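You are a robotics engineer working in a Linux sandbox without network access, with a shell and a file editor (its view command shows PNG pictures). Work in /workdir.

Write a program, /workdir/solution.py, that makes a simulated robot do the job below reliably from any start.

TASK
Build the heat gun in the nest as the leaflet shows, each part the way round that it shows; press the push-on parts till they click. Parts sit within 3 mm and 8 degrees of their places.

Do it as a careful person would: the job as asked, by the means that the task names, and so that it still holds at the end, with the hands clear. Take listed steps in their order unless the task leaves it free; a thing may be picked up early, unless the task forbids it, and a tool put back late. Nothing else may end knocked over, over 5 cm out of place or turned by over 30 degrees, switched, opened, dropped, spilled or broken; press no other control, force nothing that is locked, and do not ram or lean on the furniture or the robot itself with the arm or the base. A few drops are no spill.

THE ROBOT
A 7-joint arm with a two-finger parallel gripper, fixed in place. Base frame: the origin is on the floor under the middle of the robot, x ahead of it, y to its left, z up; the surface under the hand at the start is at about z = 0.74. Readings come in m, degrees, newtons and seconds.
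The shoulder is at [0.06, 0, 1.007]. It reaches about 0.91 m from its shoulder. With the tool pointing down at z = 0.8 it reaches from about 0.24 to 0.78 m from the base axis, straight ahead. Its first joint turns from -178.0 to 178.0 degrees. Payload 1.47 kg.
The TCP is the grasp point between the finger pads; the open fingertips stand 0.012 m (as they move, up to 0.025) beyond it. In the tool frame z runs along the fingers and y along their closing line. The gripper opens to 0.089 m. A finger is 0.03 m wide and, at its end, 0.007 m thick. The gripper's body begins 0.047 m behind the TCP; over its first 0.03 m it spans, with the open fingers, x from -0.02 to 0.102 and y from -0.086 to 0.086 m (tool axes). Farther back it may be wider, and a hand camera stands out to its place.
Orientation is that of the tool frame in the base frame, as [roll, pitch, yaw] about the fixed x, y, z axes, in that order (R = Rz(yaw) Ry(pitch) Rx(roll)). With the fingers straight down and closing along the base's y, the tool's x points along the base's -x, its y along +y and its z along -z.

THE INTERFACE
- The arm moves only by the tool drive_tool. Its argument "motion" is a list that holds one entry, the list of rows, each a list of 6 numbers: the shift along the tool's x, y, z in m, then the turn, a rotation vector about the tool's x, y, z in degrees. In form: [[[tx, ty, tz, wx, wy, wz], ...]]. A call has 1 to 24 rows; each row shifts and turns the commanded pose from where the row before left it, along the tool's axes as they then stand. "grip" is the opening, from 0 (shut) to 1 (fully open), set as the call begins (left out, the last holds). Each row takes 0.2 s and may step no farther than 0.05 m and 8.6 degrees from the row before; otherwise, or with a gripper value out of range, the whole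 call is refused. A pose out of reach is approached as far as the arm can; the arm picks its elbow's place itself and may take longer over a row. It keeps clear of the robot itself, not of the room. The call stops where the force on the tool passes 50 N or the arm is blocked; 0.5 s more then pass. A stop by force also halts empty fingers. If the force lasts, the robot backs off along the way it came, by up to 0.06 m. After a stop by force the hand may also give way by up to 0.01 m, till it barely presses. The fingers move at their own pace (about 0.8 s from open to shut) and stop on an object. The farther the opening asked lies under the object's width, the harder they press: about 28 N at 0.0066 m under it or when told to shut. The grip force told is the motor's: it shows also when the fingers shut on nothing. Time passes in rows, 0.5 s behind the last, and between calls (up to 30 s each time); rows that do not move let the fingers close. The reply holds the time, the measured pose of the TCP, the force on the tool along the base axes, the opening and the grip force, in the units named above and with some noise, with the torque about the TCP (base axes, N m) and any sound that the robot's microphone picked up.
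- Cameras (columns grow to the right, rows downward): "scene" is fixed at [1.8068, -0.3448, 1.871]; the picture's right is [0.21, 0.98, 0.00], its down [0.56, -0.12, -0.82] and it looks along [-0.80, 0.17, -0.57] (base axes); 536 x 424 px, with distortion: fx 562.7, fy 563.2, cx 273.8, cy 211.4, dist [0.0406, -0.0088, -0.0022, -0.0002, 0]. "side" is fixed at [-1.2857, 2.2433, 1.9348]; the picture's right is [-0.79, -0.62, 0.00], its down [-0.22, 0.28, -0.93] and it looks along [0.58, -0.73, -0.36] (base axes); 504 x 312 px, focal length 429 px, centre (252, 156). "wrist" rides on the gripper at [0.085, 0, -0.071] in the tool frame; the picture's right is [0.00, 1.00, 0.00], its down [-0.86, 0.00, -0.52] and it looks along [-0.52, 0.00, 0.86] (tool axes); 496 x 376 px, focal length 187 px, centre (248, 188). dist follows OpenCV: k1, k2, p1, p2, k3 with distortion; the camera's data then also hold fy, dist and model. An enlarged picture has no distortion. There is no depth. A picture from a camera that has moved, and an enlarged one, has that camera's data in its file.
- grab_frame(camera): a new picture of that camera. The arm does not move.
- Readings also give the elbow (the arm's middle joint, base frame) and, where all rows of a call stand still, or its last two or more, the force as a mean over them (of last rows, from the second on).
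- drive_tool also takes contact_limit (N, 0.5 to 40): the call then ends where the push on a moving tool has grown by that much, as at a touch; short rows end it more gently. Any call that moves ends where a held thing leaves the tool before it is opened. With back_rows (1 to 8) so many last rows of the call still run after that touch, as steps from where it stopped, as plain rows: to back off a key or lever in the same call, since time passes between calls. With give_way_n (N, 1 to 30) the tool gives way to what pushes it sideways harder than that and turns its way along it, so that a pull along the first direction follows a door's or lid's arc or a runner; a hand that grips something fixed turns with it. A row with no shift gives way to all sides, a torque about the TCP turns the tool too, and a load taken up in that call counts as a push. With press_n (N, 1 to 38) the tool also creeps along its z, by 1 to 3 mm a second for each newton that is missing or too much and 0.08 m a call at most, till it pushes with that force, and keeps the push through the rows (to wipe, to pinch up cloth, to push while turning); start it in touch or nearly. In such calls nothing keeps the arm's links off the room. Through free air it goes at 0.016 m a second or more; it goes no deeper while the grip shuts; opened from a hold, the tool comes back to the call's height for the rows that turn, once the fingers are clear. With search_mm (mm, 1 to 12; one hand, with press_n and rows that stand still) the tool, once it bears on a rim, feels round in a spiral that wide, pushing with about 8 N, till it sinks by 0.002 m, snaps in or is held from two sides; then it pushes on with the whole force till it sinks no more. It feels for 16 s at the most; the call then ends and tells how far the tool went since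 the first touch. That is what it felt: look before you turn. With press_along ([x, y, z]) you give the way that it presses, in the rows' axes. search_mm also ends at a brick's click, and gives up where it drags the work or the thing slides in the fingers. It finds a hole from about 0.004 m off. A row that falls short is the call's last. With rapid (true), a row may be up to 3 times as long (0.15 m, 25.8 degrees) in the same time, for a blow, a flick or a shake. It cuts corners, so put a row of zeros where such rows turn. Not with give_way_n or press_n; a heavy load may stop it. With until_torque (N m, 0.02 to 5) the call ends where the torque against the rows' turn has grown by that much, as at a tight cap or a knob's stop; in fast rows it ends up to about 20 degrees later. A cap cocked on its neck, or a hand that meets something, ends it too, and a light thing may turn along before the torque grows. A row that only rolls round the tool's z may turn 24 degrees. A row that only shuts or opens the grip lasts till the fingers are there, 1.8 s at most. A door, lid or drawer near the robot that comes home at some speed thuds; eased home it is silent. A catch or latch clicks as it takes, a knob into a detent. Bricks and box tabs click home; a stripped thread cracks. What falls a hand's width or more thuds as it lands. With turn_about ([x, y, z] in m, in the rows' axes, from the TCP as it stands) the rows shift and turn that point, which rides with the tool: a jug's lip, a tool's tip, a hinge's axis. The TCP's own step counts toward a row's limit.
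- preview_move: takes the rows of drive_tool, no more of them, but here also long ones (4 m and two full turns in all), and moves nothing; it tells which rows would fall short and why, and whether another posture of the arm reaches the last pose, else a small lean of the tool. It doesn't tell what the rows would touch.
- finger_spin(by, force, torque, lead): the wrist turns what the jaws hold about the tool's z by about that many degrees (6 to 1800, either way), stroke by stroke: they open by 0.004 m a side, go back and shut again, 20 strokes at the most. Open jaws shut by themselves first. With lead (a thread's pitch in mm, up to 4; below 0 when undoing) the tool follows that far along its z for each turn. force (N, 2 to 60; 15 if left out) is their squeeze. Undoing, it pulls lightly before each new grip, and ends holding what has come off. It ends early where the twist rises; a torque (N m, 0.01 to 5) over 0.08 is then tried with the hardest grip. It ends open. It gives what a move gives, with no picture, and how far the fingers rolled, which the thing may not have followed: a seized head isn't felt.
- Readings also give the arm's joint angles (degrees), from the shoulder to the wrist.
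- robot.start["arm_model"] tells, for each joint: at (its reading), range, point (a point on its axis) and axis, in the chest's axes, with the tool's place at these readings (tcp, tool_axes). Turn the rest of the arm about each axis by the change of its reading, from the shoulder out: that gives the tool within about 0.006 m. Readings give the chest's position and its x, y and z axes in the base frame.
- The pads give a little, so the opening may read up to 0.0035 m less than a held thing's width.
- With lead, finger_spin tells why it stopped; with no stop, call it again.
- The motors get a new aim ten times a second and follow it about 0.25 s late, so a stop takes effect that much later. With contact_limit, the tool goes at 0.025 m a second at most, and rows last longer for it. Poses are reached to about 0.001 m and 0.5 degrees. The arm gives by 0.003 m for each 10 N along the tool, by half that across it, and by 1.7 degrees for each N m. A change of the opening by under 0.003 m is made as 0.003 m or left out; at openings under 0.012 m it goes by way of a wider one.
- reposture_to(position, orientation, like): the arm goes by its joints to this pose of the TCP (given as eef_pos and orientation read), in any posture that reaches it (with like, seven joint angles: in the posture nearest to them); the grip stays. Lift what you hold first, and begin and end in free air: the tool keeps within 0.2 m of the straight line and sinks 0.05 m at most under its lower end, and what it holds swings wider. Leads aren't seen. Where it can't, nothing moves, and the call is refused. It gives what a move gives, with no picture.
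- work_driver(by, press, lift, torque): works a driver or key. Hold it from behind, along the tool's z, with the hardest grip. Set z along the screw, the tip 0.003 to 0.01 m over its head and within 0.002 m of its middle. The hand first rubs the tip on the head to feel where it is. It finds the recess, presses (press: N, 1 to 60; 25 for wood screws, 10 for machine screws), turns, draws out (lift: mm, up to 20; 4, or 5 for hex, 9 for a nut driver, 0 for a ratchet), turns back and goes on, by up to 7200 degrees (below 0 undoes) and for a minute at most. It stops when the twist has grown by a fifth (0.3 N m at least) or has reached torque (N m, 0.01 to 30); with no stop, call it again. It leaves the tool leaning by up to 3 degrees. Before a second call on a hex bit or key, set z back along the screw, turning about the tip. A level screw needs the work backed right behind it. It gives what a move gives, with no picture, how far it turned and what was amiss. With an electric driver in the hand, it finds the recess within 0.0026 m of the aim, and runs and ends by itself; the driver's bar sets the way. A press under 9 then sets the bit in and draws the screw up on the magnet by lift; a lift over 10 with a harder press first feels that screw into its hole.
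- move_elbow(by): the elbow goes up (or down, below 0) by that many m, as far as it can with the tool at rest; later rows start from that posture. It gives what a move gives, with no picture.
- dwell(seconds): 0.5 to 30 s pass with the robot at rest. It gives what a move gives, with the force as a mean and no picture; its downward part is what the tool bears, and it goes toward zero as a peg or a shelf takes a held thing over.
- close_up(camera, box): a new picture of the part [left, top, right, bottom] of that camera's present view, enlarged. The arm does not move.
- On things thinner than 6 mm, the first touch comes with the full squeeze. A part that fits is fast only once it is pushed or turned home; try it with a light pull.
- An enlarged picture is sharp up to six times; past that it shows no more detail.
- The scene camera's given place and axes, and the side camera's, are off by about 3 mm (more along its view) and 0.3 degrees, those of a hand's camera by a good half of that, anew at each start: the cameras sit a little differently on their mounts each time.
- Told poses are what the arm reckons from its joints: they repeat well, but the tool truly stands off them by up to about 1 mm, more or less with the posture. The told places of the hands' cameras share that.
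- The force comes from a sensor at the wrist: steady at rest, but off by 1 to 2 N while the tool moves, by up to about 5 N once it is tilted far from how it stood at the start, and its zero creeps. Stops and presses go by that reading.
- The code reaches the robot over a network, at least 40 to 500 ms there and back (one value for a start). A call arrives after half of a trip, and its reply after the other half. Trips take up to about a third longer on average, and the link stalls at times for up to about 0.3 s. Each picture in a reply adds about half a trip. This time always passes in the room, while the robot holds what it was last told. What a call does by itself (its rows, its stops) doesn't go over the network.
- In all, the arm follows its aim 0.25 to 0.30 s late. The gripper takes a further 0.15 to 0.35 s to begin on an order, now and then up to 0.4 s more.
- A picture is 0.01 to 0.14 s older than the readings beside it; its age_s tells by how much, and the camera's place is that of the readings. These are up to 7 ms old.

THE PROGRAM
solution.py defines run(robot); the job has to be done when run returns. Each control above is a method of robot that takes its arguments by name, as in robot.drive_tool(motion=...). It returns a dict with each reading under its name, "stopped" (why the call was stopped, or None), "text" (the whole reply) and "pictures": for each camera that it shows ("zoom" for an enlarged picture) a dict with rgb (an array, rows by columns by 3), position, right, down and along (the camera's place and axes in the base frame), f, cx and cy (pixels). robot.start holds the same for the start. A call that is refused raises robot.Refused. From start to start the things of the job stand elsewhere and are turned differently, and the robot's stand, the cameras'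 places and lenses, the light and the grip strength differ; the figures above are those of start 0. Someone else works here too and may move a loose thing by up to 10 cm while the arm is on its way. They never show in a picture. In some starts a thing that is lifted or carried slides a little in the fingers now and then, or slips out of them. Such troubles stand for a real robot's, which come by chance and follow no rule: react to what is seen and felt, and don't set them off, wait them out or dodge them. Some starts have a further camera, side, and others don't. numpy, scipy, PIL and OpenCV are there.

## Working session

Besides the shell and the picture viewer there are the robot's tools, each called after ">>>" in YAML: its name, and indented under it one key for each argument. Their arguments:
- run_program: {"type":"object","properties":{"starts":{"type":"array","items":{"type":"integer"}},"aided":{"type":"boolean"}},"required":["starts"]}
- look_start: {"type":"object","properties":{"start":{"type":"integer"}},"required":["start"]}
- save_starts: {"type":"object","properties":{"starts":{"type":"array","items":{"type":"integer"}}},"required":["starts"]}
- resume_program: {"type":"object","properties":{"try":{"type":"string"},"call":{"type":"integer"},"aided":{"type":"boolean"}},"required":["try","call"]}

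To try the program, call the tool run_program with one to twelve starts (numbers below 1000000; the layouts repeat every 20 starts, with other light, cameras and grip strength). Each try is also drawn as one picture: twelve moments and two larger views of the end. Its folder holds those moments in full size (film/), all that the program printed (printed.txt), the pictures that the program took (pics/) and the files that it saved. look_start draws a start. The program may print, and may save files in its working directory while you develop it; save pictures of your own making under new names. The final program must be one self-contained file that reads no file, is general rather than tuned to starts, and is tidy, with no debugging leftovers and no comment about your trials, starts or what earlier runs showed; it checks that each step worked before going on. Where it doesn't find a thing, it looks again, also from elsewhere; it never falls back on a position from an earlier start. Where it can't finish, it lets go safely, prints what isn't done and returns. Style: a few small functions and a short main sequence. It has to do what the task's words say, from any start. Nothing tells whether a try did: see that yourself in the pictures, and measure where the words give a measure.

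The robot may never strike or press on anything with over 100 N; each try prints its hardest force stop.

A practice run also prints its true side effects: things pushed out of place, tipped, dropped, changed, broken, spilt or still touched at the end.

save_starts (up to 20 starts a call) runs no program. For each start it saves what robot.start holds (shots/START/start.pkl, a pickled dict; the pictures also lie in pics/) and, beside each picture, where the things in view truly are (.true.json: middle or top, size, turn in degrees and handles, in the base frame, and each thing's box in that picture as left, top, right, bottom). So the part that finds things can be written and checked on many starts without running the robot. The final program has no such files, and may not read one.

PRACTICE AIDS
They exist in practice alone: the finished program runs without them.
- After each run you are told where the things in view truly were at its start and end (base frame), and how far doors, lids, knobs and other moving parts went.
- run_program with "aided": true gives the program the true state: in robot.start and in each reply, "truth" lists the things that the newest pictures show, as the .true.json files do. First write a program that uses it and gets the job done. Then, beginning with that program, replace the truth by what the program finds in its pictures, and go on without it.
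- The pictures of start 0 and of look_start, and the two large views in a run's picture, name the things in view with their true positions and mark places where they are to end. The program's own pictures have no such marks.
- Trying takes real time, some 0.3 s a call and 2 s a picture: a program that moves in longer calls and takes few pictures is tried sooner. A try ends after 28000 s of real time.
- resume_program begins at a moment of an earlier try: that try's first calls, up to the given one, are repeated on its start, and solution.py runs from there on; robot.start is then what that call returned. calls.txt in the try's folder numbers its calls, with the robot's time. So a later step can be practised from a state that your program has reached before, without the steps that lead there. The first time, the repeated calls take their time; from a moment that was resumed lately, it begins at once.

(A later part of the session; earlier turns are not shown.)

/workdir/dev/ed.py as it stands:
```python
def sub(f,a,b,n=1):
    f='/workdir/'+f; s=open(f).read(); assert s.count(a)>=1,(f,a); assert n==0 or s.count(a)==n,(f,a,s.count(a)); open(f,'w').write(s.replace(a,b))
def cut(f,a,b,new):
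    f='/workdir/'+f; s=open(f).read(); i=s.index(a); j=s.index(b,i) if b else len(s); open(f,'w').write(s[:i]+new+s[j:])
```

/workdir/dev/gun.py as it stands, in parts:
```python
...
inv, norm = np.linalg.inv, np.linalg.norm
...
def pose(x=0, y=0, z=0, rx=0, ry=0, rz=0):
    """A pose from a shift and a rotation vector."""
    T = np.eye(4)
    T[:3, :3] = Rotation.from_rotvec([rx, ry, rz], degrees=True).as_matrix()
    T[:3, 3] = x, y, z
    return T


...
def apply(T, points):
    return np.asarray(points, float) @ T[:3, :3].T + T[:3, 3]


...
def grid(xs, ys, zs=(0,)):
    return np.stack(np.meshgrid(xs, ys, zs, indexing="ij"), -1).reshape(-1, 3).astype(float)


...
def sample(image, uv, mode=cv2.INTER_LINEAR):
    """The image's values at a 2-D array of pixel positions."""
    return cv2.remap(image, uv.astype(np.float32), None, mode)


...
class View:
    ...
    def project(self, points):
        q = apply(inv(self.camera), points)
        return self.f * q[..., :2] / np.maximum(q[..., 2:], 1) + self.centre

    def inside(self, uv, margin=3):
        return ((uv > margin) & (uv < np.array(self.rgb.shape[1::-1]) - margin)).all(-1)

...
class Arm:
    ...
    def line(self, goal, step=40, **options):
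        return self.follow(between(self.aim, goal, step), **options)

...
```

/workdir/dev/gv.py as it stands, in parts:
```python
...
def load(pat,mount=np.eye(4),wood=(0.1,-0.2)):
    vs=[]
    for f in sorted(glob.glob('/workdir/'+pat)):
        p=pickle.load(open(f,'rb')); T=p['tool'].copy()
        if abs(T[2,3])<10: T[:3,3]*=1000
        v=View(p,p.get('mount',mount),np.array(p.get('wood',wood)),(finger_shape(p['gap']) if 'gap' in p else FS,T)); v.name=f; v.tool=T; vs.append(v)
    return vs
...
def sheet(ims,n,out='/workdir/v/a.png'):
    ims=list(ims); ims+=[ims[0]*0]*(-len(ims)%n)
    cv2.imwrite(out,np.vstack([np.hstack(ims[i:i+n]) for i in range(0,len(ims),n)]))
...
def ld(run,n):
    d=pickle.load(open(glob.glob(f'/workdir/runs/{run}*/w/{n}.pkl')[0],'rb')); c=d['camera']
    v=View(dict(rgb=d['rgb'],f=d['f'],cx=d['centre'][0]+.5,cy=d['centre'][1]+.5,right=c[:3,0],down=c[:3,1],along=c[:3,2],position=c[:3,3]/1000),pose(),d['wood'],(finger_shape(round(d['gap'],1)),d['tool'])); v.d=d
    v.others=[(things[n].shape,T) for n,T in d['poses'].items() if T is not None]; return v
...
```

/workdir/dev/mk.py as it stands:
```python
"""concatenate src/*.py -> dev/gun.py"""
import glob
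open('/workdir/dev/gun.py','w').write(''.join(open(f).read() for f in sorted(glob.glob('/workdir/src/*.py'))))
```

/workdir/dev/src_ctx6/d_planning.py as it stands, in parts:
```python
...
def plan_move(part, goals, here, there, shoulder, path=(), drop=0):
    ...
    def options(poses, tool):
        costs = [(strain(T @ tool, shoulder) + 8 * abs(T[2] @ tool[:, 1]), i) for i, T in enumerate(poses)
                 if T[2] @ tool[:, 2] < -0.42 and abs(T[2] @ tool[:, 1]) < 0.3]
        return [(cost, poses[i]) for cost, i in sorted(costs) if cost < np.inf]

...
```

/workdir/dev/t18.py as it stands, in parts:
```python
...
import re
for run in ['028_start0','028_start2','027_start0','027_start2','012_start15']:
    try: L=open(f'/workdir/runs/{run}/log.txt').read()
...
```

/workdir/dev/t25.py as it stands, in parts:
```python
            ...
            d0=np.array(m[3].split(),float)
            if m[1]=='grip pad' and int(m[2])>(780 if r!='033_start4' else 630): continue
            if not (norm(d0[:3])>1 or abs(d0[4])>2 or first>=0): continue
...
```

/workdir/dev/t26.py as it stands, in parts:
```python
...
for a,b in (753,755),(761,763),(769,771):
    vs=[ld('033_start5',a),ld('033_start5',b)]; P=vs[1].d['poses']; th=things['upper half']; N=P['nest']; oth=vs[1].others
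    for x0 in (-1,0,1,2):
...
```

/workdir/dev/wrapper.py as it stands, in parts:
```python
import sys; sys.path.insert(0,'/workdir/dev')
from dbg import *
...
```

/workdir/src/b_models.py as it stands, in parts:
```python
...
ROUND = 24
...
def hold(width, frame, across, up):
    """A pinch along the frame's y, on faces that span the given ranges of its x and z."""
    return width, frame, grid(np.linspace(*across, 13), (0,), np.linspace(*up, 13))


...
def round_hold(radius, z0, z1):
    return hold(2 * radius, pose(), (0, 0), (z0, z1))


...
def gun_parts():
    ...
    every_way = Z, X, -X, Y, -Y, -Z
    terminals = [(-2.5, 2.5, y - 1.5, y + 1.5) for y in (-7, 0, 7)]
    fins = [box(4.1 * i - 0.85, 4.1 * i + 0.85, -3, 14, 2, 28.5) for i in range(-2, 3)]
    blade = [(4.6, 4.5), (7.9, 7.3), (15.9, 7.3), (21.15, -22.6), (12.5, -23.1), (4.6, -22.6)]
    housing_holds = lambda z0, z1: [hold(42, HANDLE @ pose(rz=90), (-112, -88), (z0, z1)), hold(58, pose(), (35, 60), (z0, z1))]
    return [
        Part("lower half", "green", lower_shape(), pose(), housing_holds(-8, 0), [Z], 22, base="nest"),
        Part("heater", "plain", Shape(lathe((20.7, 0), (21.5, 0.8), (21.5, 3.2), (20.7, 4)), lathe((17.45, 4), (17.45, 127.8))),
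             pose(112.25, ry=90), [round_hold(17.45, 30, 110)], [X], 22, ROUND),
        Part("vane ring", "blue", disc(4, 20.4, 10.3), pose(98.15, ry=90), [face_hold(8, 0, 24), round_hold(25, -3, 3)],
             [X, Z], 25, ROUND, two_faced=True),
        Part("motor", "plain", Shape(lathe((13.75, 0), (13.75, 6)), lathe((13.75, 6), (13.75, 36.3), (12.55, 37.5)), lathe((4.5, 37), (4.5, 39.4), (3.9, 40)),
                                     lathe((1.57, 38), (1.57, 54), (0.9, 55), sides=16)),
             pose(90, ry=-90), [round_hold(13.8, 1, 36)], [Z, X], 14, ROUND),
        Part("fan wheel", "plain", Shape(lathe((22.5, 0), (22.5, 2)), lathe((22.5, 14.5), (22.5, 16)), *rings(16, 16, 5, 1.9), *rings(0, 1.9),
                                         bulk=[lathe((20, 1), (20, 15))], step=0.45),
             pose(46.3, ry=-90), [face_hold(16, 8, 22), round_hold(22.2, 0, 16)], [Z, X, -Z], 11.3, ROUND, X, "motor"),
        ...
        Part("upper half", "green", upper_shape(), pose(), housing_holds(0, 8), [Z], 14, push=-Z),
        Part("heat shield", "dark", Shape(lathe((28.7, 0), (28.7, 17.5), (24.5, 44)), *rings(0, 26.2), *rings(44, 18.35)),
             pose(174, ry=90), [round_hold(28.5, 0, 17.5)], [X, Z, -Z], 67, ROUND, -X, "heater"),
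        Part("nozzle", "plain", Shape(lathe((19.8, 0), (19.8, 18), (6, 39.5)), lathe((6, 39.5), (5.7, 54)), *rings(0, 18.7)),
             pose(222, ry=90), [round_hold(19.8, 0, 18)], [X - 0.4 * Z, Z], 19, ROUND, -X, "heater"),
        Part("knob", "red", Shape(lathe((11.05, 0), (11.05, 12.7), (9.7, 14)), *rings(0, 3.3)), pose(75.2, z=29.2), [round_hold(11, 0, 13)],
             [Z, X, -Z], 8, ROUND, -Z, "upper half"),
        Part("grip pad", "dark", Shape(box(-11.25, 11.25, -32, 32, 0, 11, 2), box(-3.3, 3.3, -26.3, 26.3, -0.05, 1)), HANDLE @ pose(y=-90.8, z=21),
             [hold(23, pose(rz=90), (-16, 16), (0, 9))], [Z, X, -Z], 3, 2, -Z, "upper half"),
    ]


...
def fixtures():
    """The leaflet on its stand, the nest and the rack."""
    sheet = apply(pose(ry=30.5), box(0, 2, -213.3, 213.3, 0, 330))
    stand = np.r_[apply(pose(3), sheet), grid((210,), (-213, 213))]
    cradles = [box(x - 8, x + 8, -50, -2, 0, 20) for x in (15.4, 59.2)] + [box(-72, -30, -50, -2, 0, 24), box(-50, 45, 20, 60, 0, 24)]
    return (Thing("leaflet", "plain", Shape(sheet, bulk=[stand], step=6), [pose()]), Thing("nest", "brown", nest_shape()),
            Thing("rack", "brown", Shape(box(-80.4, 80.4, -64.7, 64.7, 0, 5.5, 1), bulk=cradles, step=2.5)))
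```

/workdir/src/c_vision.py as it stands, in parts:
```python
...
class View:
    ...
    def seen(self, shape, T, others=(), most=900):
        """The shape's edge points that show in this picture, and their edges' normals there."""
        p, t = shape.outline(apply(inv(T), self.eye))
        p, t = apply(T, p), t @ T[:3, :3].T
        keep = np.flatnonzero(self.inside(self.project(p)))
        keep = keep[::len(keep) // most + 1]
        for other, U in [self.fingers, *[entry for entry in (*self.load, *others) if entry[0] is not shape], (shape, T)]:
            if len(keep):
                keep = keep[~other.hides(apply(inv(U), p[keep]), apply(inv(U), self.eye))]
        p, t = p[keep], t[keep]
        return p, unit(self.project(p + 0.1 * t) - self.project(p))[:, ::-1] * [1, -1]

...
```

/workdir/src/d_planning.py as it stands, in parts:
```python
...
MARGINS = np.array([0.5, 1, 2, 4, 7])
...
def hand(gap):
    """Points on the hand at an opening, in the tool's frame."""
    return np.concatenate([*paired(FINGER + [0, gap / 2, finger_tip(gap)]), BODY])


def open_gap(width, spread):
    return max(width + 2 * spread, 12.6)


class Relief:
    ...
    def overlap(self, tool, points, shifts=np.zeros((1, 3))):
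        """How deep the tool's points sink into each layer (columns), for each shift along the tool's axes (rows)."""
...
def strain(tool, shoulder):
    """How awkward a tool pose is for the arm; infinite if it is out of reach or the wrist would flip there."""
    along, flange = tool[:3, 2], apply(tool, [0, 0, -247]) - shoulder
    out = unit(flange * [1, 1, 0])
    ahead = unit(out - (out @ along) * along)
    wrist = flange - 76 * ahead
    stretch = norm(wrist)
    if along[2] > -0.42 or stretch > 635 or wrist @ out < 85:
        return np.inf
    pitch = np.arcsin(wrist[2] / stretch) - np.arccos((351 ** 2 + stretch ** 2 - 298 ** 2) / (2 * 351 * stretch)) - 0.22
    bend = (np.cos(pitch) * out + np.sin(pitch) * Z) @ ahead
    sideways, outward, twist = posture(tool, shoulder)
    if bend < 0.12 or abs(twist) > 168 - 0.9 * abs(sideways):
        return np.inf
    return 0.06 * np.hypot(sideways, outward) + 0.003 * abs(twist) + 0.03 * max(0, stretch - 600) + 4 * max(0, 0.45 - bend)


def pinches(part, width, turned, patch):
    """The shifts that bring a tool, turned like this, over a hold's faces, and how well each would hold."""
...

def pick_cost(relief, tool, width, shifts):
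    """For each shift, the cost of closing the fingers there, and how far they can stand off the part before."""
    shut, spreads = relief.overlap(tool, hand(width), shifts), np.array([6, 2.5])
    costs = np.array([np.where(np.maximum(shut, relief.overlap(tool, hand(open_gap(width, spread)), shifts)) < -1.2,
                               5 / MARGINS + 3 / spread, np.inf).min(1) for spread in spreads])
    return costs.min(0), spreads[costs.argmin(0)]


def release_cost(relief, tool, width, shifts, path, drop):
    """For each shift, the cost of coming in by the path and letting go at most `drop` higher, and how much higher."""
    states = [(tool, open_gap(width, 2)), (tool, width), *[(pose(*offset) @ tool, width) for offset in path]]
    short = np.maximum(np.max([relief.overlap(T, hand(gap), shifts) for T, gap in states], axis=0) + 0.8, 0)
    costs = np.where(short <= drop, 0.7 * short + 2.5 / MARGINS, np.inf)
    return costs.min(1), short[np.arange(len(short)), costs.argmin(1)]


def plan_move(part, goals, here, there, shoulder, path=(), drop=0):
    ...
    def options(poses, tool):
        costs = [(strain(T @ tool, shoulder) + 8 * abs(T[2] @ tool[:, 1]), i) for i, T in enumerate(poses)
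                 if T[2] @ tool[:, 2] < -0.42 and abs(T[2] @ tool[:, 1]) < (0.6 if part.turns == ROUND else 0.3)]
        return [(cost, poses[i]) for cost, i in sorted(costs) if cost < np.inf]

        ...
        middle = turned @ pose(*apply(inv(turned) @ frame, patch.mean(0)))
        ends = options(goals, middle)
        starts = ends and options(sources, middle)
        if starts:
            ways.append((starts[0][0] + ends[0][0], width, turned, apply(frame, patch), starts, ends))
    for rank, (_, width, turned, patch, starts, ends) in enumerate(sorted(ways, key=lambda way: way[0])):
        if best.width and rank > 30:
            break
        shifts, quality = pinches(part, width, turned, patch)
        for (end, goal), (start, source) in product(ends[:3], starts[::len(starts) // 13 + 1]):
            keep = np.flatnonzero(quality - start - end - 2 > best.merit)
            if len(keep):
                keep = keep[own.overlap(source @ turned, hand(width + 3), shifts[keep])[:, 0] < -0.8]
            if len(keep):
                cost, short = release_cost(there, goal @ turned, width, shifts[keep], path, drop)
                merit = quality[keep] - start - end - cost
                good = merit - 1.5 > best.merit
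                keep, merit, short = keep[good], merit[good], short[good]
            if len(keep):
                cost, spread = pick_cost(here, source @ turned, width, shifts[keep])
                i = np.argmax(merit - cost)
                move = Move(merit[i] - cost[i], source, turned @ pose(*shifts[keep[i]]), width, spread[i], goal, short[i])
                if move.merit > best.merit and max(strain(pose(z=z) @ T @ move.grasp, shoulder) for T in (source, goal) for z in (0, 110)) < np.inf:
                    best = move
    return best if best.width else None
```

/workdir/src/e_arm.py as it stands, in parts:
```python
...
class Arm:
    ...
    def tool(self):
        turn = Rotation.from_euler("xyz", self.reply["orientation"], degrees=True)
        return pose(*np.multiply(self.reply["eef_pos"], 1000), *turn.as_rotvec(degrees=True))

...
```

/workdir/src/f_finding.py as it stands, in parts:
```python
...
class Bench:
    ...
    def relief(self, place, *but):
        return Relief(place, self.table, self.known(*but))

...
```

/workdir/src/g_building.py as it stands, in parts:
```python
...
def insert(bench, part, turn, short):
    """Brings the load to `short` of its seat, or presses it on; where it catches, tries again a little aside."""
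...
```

View /workdir/v/a.png

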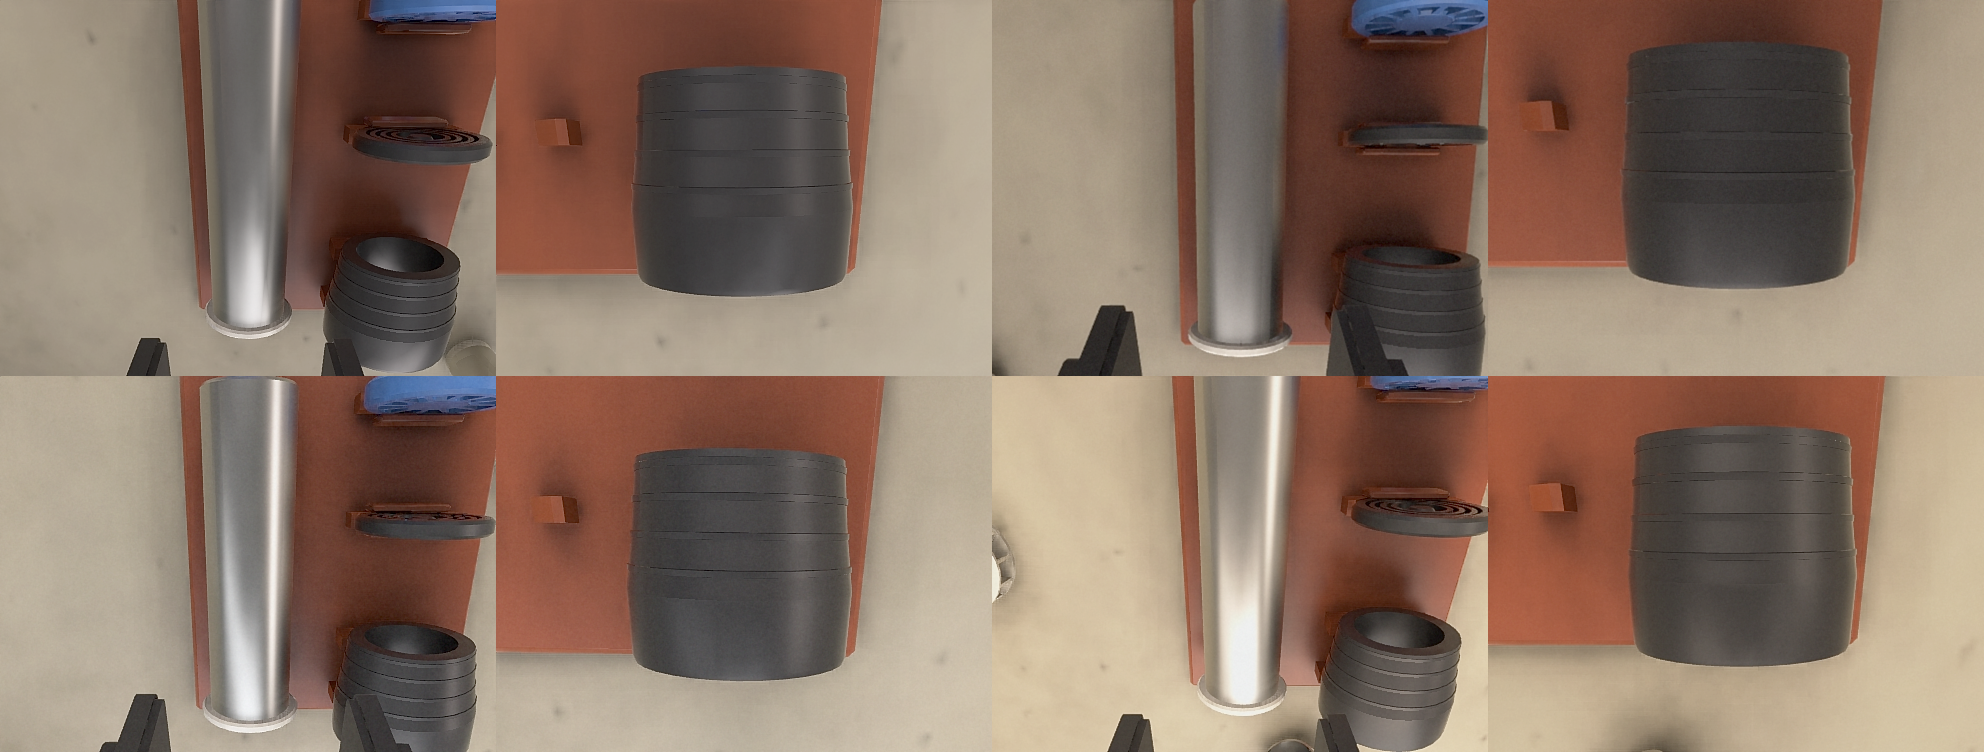

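```bash
cd /workdir; cat > dev/t28.py <<'E'
from gv import *
import re
ims=[]
for r in ('033_start4','033_start5'):
    for f in sorted(glob.glob(f'/workdir/runs/{r}/w/*.pkl'),key=lambda f:int(f.split('/')[-1][:-4])):
        n=int(f.split('/')[-1][:-4]); d=pickle.load(open(f,'rb'))
        if d['poses']['rack'] is None or n<125: continue
        R=d['poses']['rack']; v=ld(r,n); uv=v.project(apply(R,[[-40,39.6,10],[40,39.6,10]]))
        if v.inside(uv).any() and norm(v.eye-R[:3,3])<300 and d['load'] is None:
            g=grid(np.arange(-90,90,.3),np.arange(70,0,-.3),(5.5,)); uv=v.project(apply(R,g)).reshape(600,-1,2).transpose(1,0,2)
            im=np.ascontiguousarray(sample(v.rgb,uv)[...,::-1]); 
            for x in range(-80,81,20): cv2.putText(im,str(x),(int((x+90)/.3)-8,12),0,.4,(0,255,255)); cv2.line(im,(int((x+90)/.3),14),(int((x+90)/.3),24),(0,255,255))
            for y in range(10,70,10): cv2.putText(im,str(y),(0,int((70-y)/.3)+4),0,.4,(0,255,255))
            cv2.putText(im,f'{n} eye {apply(inv(R),v.eye).round()}',(200,228),0,.5,(0,255,0)); ims.append(im)
sheet(ims[:9],3)
E
cd dev; python t28.py
```

```text
(no output)
```

View /workdir/v/a.png

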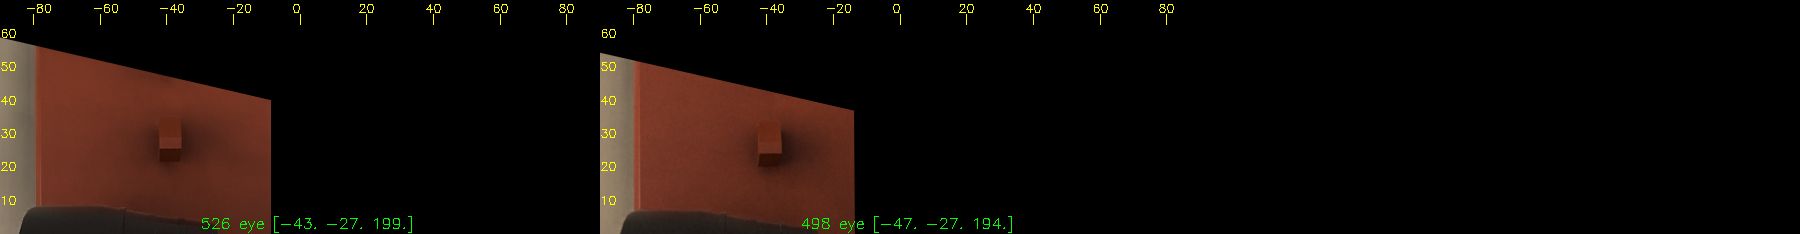

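```bash
cd /workdir; ls runs/033_start4/film | head -20; cat > dev/t28.py <<'E'
from gv import *
import re
ims=[]
for r in ('033_start4','033_start5','032_start1','032_start3','028_start2','033_start6','023_start15'):
    for f in sorted(glob.glob(f'/workdir/runs/{r}/w/*.pkl'),key=lambda f:int(f.split('/')[-1][:-4])):
        n=int(f.split('/')[-1][:-4]); d=pickle.load(open(f,'rb'))
        if d['poses']['rack'] is None or d['poses']['heater'] is None or norm(d['poses']['heater'][:3,3]-d['poses']['rack'][:3,3])<120: continue
        R=d['poses']['rack']; q=apply(inv(d['camera'])@R,[37,30,10]); uv=d['f']*q[:2]/q[2]+d['centre']
        if q[2]>0 and 0<uv[0]<496 and 0<uv[1]<376:
            v=ld(r,n)
            g=grid(np.arange(-90,90,.3),np.arange(70,0,-.3),(5.5,)); uv=v.project(apply(R,g)).reshape(600,-1,2).transpose(1,0,2)
            im=np.ascontiguousarray(sample(v.rgb,uv)[...,::-1]); 
            for x in range(-80,81,20): cv2.putText(im,str(x),(int((x+90)/.3)-8,12),0,.4,(0,255,255)); cv2.line(im,(int((x+90)/.3),14),(int((x+90)/.3),24),(0,255,255))
            for y in range(10,70,10): cv2.putText(im,str(y),(0,int((70-y)/.3)+4),0,.4,(0,255,255))
            cv2.putText(im,f'{n} eye {apply(inv(R),v.eye).round()}',(200,228),0,.5,(0,255,0)); ims.append((d['f']/q[2],im))
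ims.sort(key=lambda e:-e[0]); print(len(ims)); sheet([e[1] for e in ims[:6]],3)
E
cd dev; python t28.py
```

```text
00_0s.png
01_38s.png
02_142s.png
03_233s.png
04_345s.png
05_523s.png
06_798s.png
07_1095s.png
08_1355s.png
09_1583s.png
10_1945s.png
11_2160s.png
30
```

View /workdir/v/a.png

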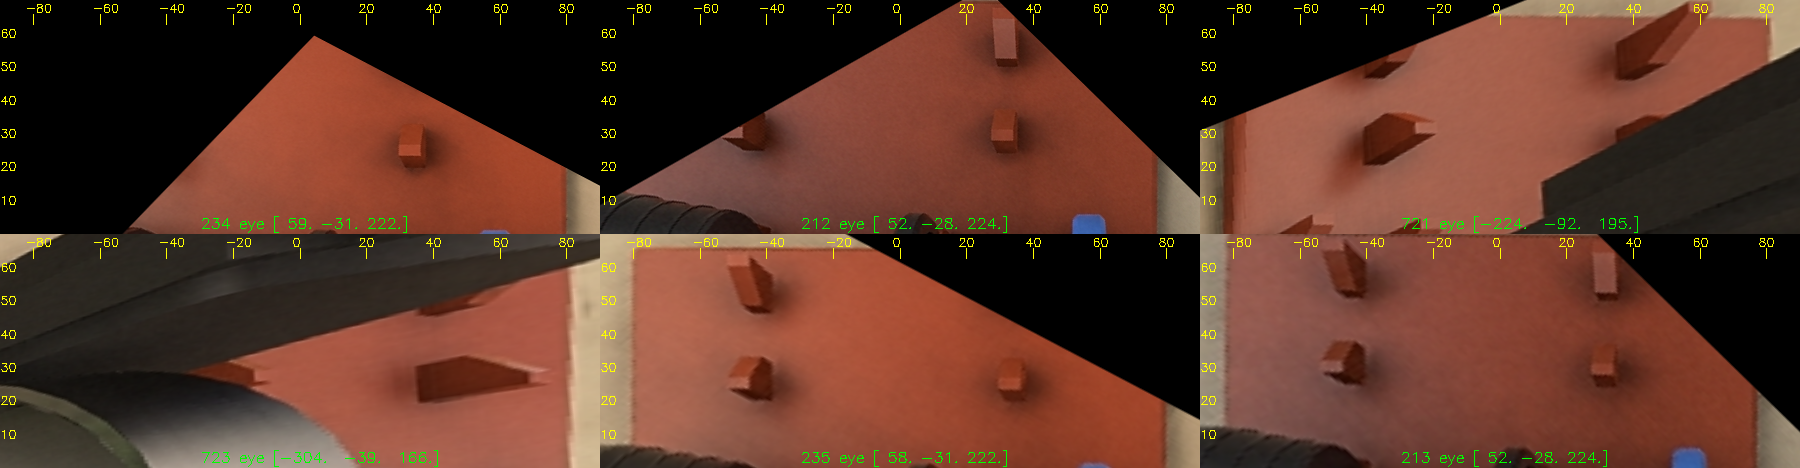

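```bash
cd /workdir; cat > /tmp/e.py <<'E'
import sys; sys.path.insert(0,'/workdir/dev')
from ed import *
B,C,D,A,F,G='src/b_models.py','src/c_vision.py','src/d_planning.py','src/e_arm.py','src/f_finding.py','src/g_building.py'
sub(D,'abs(T[2] @ tool[:, 1]) < (0.6 if part.turns == ROUND else 0.3)]','abs(T[2] @ tool[:, 1]) < 0.3]')
sub(D,'stretch > 635','stretch > 642')
sub(D,'0.03 * max(0, stretch - 600)','0.001 * max(0, stretch - 595) ** 2')
cut(D,'def pick_cost(','def release_cost(','''def pick_cost(relief, own, tool, width, shifts):
    """For each shift, the cost of closing the fingers there, and how far they can stand off the part before."""
    shut, spreads, costs = relief.overlap(tool, hand(width), shifts), np.array([6, 2.5]), []
    for spread in spreads:
        opened = hand(open_gap(width, spread))
        clear = (np.maximum(shut, relief.overlap(tool, opened, shifts)) < -1.2) & (own.overlap(tool, opened, shifts)[:, 1:2] < -0.8)
        costs.append(np.where(clear, 5 / MARGINS + 3 / spread, np.inf).min(1))
    return np.min(costs, 0), spreads[np.argmin(costs, 0)]


''')
sub(D,'''        shifts, quality = pinches(part, width, turned, patch)
''','''        shifts, quality = pinches(part, width, turned, patch)
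        level = min([source @ turned for source in sources], key=lambda tool: abs(tool[2, 1]) + tool[2, 2] / 9)
        quality[own.overlap(level, hand(width + 3), shifts)[:, 0] > -0.8] = -np.inf
''')
sub(D,'''            if len(keep):
                keep = keep[own.overlap(source @ turned, hand(width + 3), shifts[keep])[:, 0] < -0.8]
''','')
sub(D,'pick_cost(here, source','pick_cost(here, own, source')
sub(B,'''[box(-72, -30, -50, -2, 0, 24), box(-50, 45, 20, 60, 0, 24)]''','''[box(x - 5, x + 5, 21, 58, 0, 21.5) for x in (-39, 35.5)]
    cradles.append(box(-72, -30, -50, -2, 0, 24))''')
sub(B,'round_hold(17.45, 30, 110)','round_hold(17.45, 30, 126)')
sub(B,'[hold(23, pose(rz=90), (-16, 16), (0, 9))]','[hold(23, pose(rz=90), (-16, 16), (0, 9)), hold(64, pose(), (-11, 11), (0, 9))]')
E
python /tmp/e.py; cd dev;  python -c "import mk"; (python t27.py 0,2,5,6,7,9 heater > /tmp/a.txt 2>&1 &  python t27.py 10,11,13,14,19 heater > /tmp/b.txt 2>&1; wait); cat /tmp/a.txt /tmp/b.txt
```

```text
0 (rack 1): 
   heater r655 m10.6 w34.9 sh0.0 pick[ -0.   0. -50.] ytilt0.00 place[ -0.   0. -88.]
   trigger r229 m10.1 w30.2 sh1.3 pick[-0.  0. 42.] ytilt0.00 place[  -0.    0. -119.]
2 (rack 2): 
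   heater r740 m2.5 w34.9 sh0.0 pick[ -1. -18. -61.] ytilt-0.26 place[-10.  -1. -86.]
   vane ring r714 m9.9 w8 sh1.1 pick[  8. -12.  34.] ytilt0.00 place[ -0.   0. -13.]
   air grille r691 m13.2 w6 sh0.0 pick[-0.  0. 31.] ytilt0.00 place[ -0.   0. -23.]
   upper half r737 m5.4 w58 sh0.0 pick[ -3. -10. -15.] ytilt0.00 place[  -9.    3. -109.]
5 (rack 2): 
   heater r711 m6.6 w34.9 sh0.0 pick[-18.  -9. -62.] ytilt0.00 place[-20.  -1. -89.]
   fan wheel r791 turn m5.7 w44.4 sh0.0 pick[-43. -42. -45.] ytilt0.00 place[-7. 29. 14.]
   upper half r720 m5.2 w42 sh0.0 pick[ -0.   0. -67.] ytilt0.00 place[ -0.   0. -30.]
   nozzle r808 turn m8.9 w39.6 sh0.0 pick[ 13. -26.  26.] ytilt0.00 place[ 27.   8. 107.]
6 (rack 2): 
   heater r735 m4.2 w34.9 sh0.0 pick[ -1. -18. -61.] ytilt-0.26 place[ -9.  -3. -70.]
   vane ring r708 m9.9 w8 sh1.1 pick[  8. -13.  33.] ytilt0.00 place[-0.  0.  6.]
   fan wheel r816 turn m5.0 w44.4 sh0.0 pick[ 37. -47.  39.] ytilt0.00 place[-7. 29. 14.]
   upper half r711 m5.8 w42 sh0.0 pick[-0.  0.  3.] ytilt0.00 place[ -0.   0. -12.]
   nozzle r735 m10.7 w39.6 sh0.0 pick[  2. -21.   6.] ytilt-0.00 place[ -0.   0. 110.]
7 (rack 1): 
   heater r794 turn m4.6 w34.9 sh0.0 pick[-11. -22. 116.] ytilt0.26 place[-5. 18. 15.]
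   vane ring r770 m8.9 w8 sh1.1 pick[ 17. -24.  35.] ytilt0.00 place[-0.  0.  6.]
   air grille r746 m12.2 w6 sh0.0 pick[  8. -13.  32.] ytilt-0.00 place[-0.  0. -5.]
   heat shield r712 m8.2 w57.0 sh0.0 pick[ -9.  -5. -63.] ytilt0.00 place[-10.  -3. -74.]
9 (rack 1): 
   heater r690 m9.2 w34.9 sh0.0 pick[ -8.  -6. -55.] ytilt0.00 place[-10.  -1. -86.]
   trigger r222 m10.1 w30.2 sh1.3 pick[  -0.    0. -110.] ytilt-0.00 place[-0.  0. 61.]
   grip pad r761 m5.7 w64 sh0.0 pick[ -8. -18. -23.] ytilt0.00 place[ -17.   11. -124.]
10 (rack 1): 
   heater r739 m4.1 w34.9 sh0.0 pick[  0. -18. -56.] ytilt-0.26 place[-10.  -1. -86.]
   vane ring r719 m9.9 w8 sh1.1 pick[  9. -12.  38.] ytilt0.00 place[ -0.   0. -13.]
   fan wheel r788 turn m5.7 w44.4 sh0.0 pick[-34. -37. -42.] ytilt0.00 place[-9. 39. 14.]
   air grille r693 m13.1 w6 sh0.0 pick[-0.  0. 35.] ytilt0.00 place[ -0.   0. -23.]
   upper half r716 m5.1 w58 sh0.0 pick[ -7.  -7. -45.] ytilt0.00 place[ 9. -3. 71.]
11 (rack 0): 
   heater r684 m9.7 w34.9 sh0.0 pick[ -8.  -6. -53.] ytilt0.00 place[-10.  -1. -86.]
   inlet r716 m13.1 w17 sh0.0 pick[ -1. -10.  -4.] ytilt0.00 place[  -8.    6. -130.]
   capacitor r749 m2.7 w26 sh6.0 pick[  24.  -18. -127.] ytilt-0.00 place[ 19.  24. -38.]
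   upper half r729 m6.7 w58 sh0.0 pick[-0.  0. 32.] ytilt0.00 place[  -0.    0. -109.]
13 (rack 1): 
   heater r746 m4.0 w34.9 sh0.0 pick[ -3. -18. -65.] ytilt-0.26 place[-10.  -1. -86.]
   vane ring r712 m9.9 w8 sh1.1 pick[  7. -13.  29.] ytilt0.00 place[ -0.   0. -13.]
   air grille r693 m13.2 w6 sh0.0 pick[-0.  0. 25.] ytilt-0.00 place[ -0.   0. -23.]
   upper half r726 m6.7 w58 sh0.0 pick[-0.  0. 48.] ytilt0.00 place[  -0.    0. -109.]
14 (rack 1): 
   heater r753 m-2.6 w34.9 sh0.0 pick[  1. -25. -35.] ytilt-0.26 place[-20.  -0. -90.]
   vane ring r773 m6.1 w8 sh1.1 pick[ 41. -19.  65.] ytilt0.00 place[ -0.   0. -13.]
   air grille r734 m11.5 w6 sh0.0 pick[ 26. -14.  62.] ytilt0.00 place[ -0.   0. -23.]
19 (rack 0): 
   heater r709 m6.4 w34.9 sh0.0 pick[-18.  -8. -65.] ytilt0.00 place[-20.  -0. -89.]
   motor r806 m1.7 w27.6 sh4.8 pick[ -4. -30.  -7.] ytilt0.00 place[-57.  18.  73.]
   upper half r776 m3.8 w58 sh0.0 pick[ 9. -5. 60.] ytilt0.00 place[  -9.    3. -109.]
```

```bash
cd /workdir && cat solution.py && wc -l src/*.py && cat dev/dbg.py && cat dev/mk.py
```

```text
import sys; sys.path.insert(0,'/workdir/dev')
from dbg import *
def run(robot): whole(robot)
  149 src/a_geometry.py
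  208 src/b_models.py
  279 src/c_vision.py
  168 src/d_planning.py
  131 src/e_arm.py
  214 src/f_finding.py
  347 src/g_building.py
 1496 total
"""dev wrapper: tracing, checkpoints"""
import sys,os,pickle,time,importlib,functools,traceback
sys.path.insert(0,'/workdir/dev')
import mk, gun
from gun import *
np.set_printoptions(precision=2,suppress=True,linewidth=200)
S=dict(n=0,pic=0,arm=None,bench=None,depth=0)
def P(*a):
    with open('log.txt','a') as f: f.write(' '*S['depth']+' '.join(str(x) for x in a)+'\n')
def f1(v,n=1): return '['+' '.join(f'{x:.{n}f}' for x in v)+']'
class Rob:
    def __init__(s,r): s.r=r; s.start=r.start; s.Refused=r.Refused
    def __getattr__(s,name):
        f=getattr(s.r,name)
        def g(**k):
            try: r=f(**k)
            except s.r.Refused as e: P('REFUSED',name,e); raise
            S['n']+=1
            if name!='close_up':
                rows=np.array(k['motion'][0]) if 'motion' in k else np.zeros((0,6))
                opt={a:(round(b,3) if isinstance(b,float) else b) for a,b in k.items() if a not in ('motion','press_along')}
                if 'eef_pos' not in r: P(name,r['text']); return r
                extra=[l for l in r['text'].split('\n') if l.split(':')[0] not in ('time','eef_pos','orientation','contact_force','torque','finger_gap','grasp_force','joint angles','elbow','chest position','chest axes','mean force',"joints allow a turn about the tool's z of",'') and not l.startswith('truth')]
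                P(f"#{S['n']} t{r['time']:.0f} {len(rows)}r {f1(rows[:,:3].sum(0)*1000)} {opt or ''} -> {f1(np.array(r['eef_pos'])*1000)} F{f1(r['contact_force'])} M{f1(r['torque'],2)} J{f1(r['joint angles'][2::2]+r['joint angles'][5:6],0)} g{r['finger_gap']*1000:.1f}/{r['grasp_force']:.0f}",' | '.join(extra)[:400])
            return r
        return g
def wrap_fn(obj,name,show):
    f=getattr(obj,name)
    @functools.wraps(f)
    def g(*a,**k):
        t=time.process_time(); r=f(*a,**k); show(r,time.process_time()-t,*a,**k); return r
    setattr(obj,name,g)
def trace(obj,name,label):
    f=getattr(obj,name)
    def g(*a,**k):
        P('>',name,label(*a,**k)); S['depth']+=1
        try: return f(*a,**k)
        except gun.Trouble as e: P('!!',name,e); raise
        finally: S['depth']-=1
    setattr(obj,name,g)
def nameof(shape):
    return next((n for n,t in S['bench'].things.items() if t.shape is shape),'?')
def draw(v,items,others=()):
    im=np.ascontiguousarray(v.rgb[...,::-1])
    for s,T in items:
        p,n=v.seen(s,T,others)
        if len(p)<3: continue
        o,w=v.edge_offsets(v.project(p),n,max(.8,.15*v.f/norm(v.eye-p.mean(0))))
        for u,ww in zip(v.project(p),w): cv2.circle(im,tuple((u*16).astype(int)),12,(255,255,0) if ww>.4 else (255,0,255),-1,cv2.LINE_AA,4)
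    return im
def on_view(v,t,arm,*a):
    S['pic']+=1; v.n=S['n']; os.makedirs('w',exist_ok=True); b=S['bench']
    pickle.dump(dict(rgb=v.rgb,f=v.f,centre=v.centre,camera=v.camera,tool=v.fingers[1],gap=arm.gap,wood=v.wood,mount=arm.mount,held=arm.held,load=arm.load and arm.load.name,poses={n:t.pose for n,t in b.things.items()}),open(f'w/{v.n}.pkl','wb'))
def on_fit(r,t,shape,T,views,slack=None,reach=2,others=(),axes=np.eye(4)):
    if sys._getframe(2).f_code.co_name in ('search','<listcomp>','locate'): return
    c=apply(T,shape.centre); F=pose(*c,*unpose(axes)[3:]); d=unpose(inv(F)@r[0]@inv(T)@F)
    P('fit',nameof(shape),[v.n for v in views][:4],f1(d,2),f'score {r[1]:.2f}',f1([gun.match(v,shape,r[0],others) for v in views[:4]],2))
    os.makedirs('fit',exist_ok=True)
    if len(views)<=3:
        for v in views: cv2.imwrite(f'fit/{v.n}.png',draw(v,[(shape,r[0])],others))
def on_plan(m,t,part,goals,here,there,sh,*a):
    if m is None: P('plan',part.name,'NONE',f'{t:.1f}s'); return
    U=inv(S['bench'].nest.pose)@m.goal@m.grasp
    P('plan',part.name,f'{t:.1f}s merit {m.merit:.1f} w{m.width} spread {m.spread} short {m.short:.1f} tip',f1(apply(U,[0,0,finger_tip(m.width)])),'z',f1(U[:3,2],2),'x',f1(U[:3,0],2),'pick',f1(posture(m.source@m.grasp,sh),0),'place',f1(posture(m.goal@m.grasp,sh),0))
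def on_search(r,t,thing,view,*a):
    if r[1]>.3: P('search',thing.name,view.n,f'{r[1]:.2f}',f1(apply(r[0],thing.shape.centre)))
wrap_fn(gun.Arm,'view',on_view); wrap_fn(gun,'fit',on_fit); wrap_fn(gun,'locate',lambda r,t,sh,T,vs,sl,lo,ot,ax:on_fit(r,t,sh,T,vs,sl,2,ot,ax)); wrap_fn(gun,'plan_move',on_plan); wrap_fn(gun,'search',on_search)
wrap_fn(gun,'calibrate',lambda r,t,sh,T,vs,fv:P('calibrated nest',f1(unpose(r[0]),2),'mount',f1(unpose(r[1]),2),f1([gun.match(v,sh,r[0],()) for v in vs],2),f1([gun.match(v,*v.fingers,()) for v in fv],2)))
def on_line(r,t,arm,poses,**k):
    g=poses[-1]
    if S['bench'].nest.pose is not None and len(poses)>1 and norm(poses[-2][:3,3]-g[:3,3])<4: P('   lack(gun)',f1((apply(g,25*Z)-apply(arm.tool,25*Z))@(S['bench'].nest.pose[:3,:3]),2),f1(unpose(inv(arm.tool)@g)[3:],2))
wrap_fn(gun.Arm,'follow',on_line)
for n,f in list(vars(gun).items()):
    if n not in ('way_in','entry','lack','offsets','let_go') and callable(f) and hasattr(f,'__code__') and f.__code__.co_varnames[:1]==('bench',) and f.__code__.co_argcount:
        trace(gun,n,lambda b,*a,**k: getattr(a[0],'name','') if a else '')
_sh=gun.Bench.shift
def shift(b,th,T):
    if th.name=='lower half' and th.seated and sys._getframe(1).f_code.co_name!='_sh': P('housing at',f1(unpose(inv(b.nest.pose)@T)))
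    _sh(b,th,T)
gun.Bench.shift=shift
ARM=('mount','wood','held','shoulder','camera','lens')
def checkpoint(name):
    b=S['bench']; a=b.arm
    st=dict(n=S['n'],arm={k:getattr(a,k) for k in ARM},load=a.load and a.load.name,table=b.table,top=b.top,things={n:(t.pose,t.seated,t.clicked) for n,t in b.things.items()})
    pickle.dump(st,open(f'cp_{name.replace(" ","_")}.pkl','wb')); P(f'== checkpoint {name} call {S["n"]}')
def begin(robot,cp=None):
    sys.tracebacklimit=-2
    r=Rob(robot)
    if cp:
        st=pickle.load(open('/workdir/runs/'+cp,'rb')); r.start=dict(robot.start); r.start['pictures']={'wrist':st['arm']['lens']}
        if 'eef_pos' not in r.start or 'chest position' not in r.start: r.start.update(robot.dwell(seconds=0.5)); r.start['pictures']={'wrist':st['arm']['lens']}; st['n']+=1
    a=gun.Arm(r); b=gun.Bench(a); S['bench']=b
    if cp:
        for k,v in st['arm'].items(): setattr(a,k,v)
        S['n']=st['n']; b.table,b.top=st['table'],st['top']; a.load=st['load'] and b.things[st['load']]
        for n,(T,s,*c) in st['things'].items(): b.things[n].pose,b.things[n].seated,b.things[n].clicked=T,s,bool(c and c[0])
        if a.held is None or not a.load: a.held=pose()
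        if cp<'018':
            b.nest.pose=b.nest.pose@pose(z=1)
            for p in b.parts:
                if p.seated: p.pose=b.nest.pose@p.seat
    return b
def whole(robot):
    sys.tracebacklimit=None; del sys.tracebacklimit
    r=Rob(robot); B=gun.Bench
    def mk_bench(a): S['bench']=B(a); return S['bench']
    gun.Bench=mk_bench
    fp=gun.fit_part
    def fit_part(b,p):
        if p is b.parts[0] and not p.seated: checkpoint('survey')
        again=p.done; fp(b,p); checkpoint(p.name+' 2'*again)
    gun.fit_part=fit_part
    t=time.time()
    try: gun.run(r)
    except Exception: P('CRASH',traceback.format_exc()); print('CRASH, see log')
    finally: P(f'== end real {time.time()-t:.0f}s cpu {time.process_time():.0f}s')
"""concatenate src/*.py -> dev/gun.py"""
import glob
open('/workdir/dev/gun.py','w').write(''.join(open(f).read() for f in sorted(glob.glob('/workdir/src/*.py'))))
```

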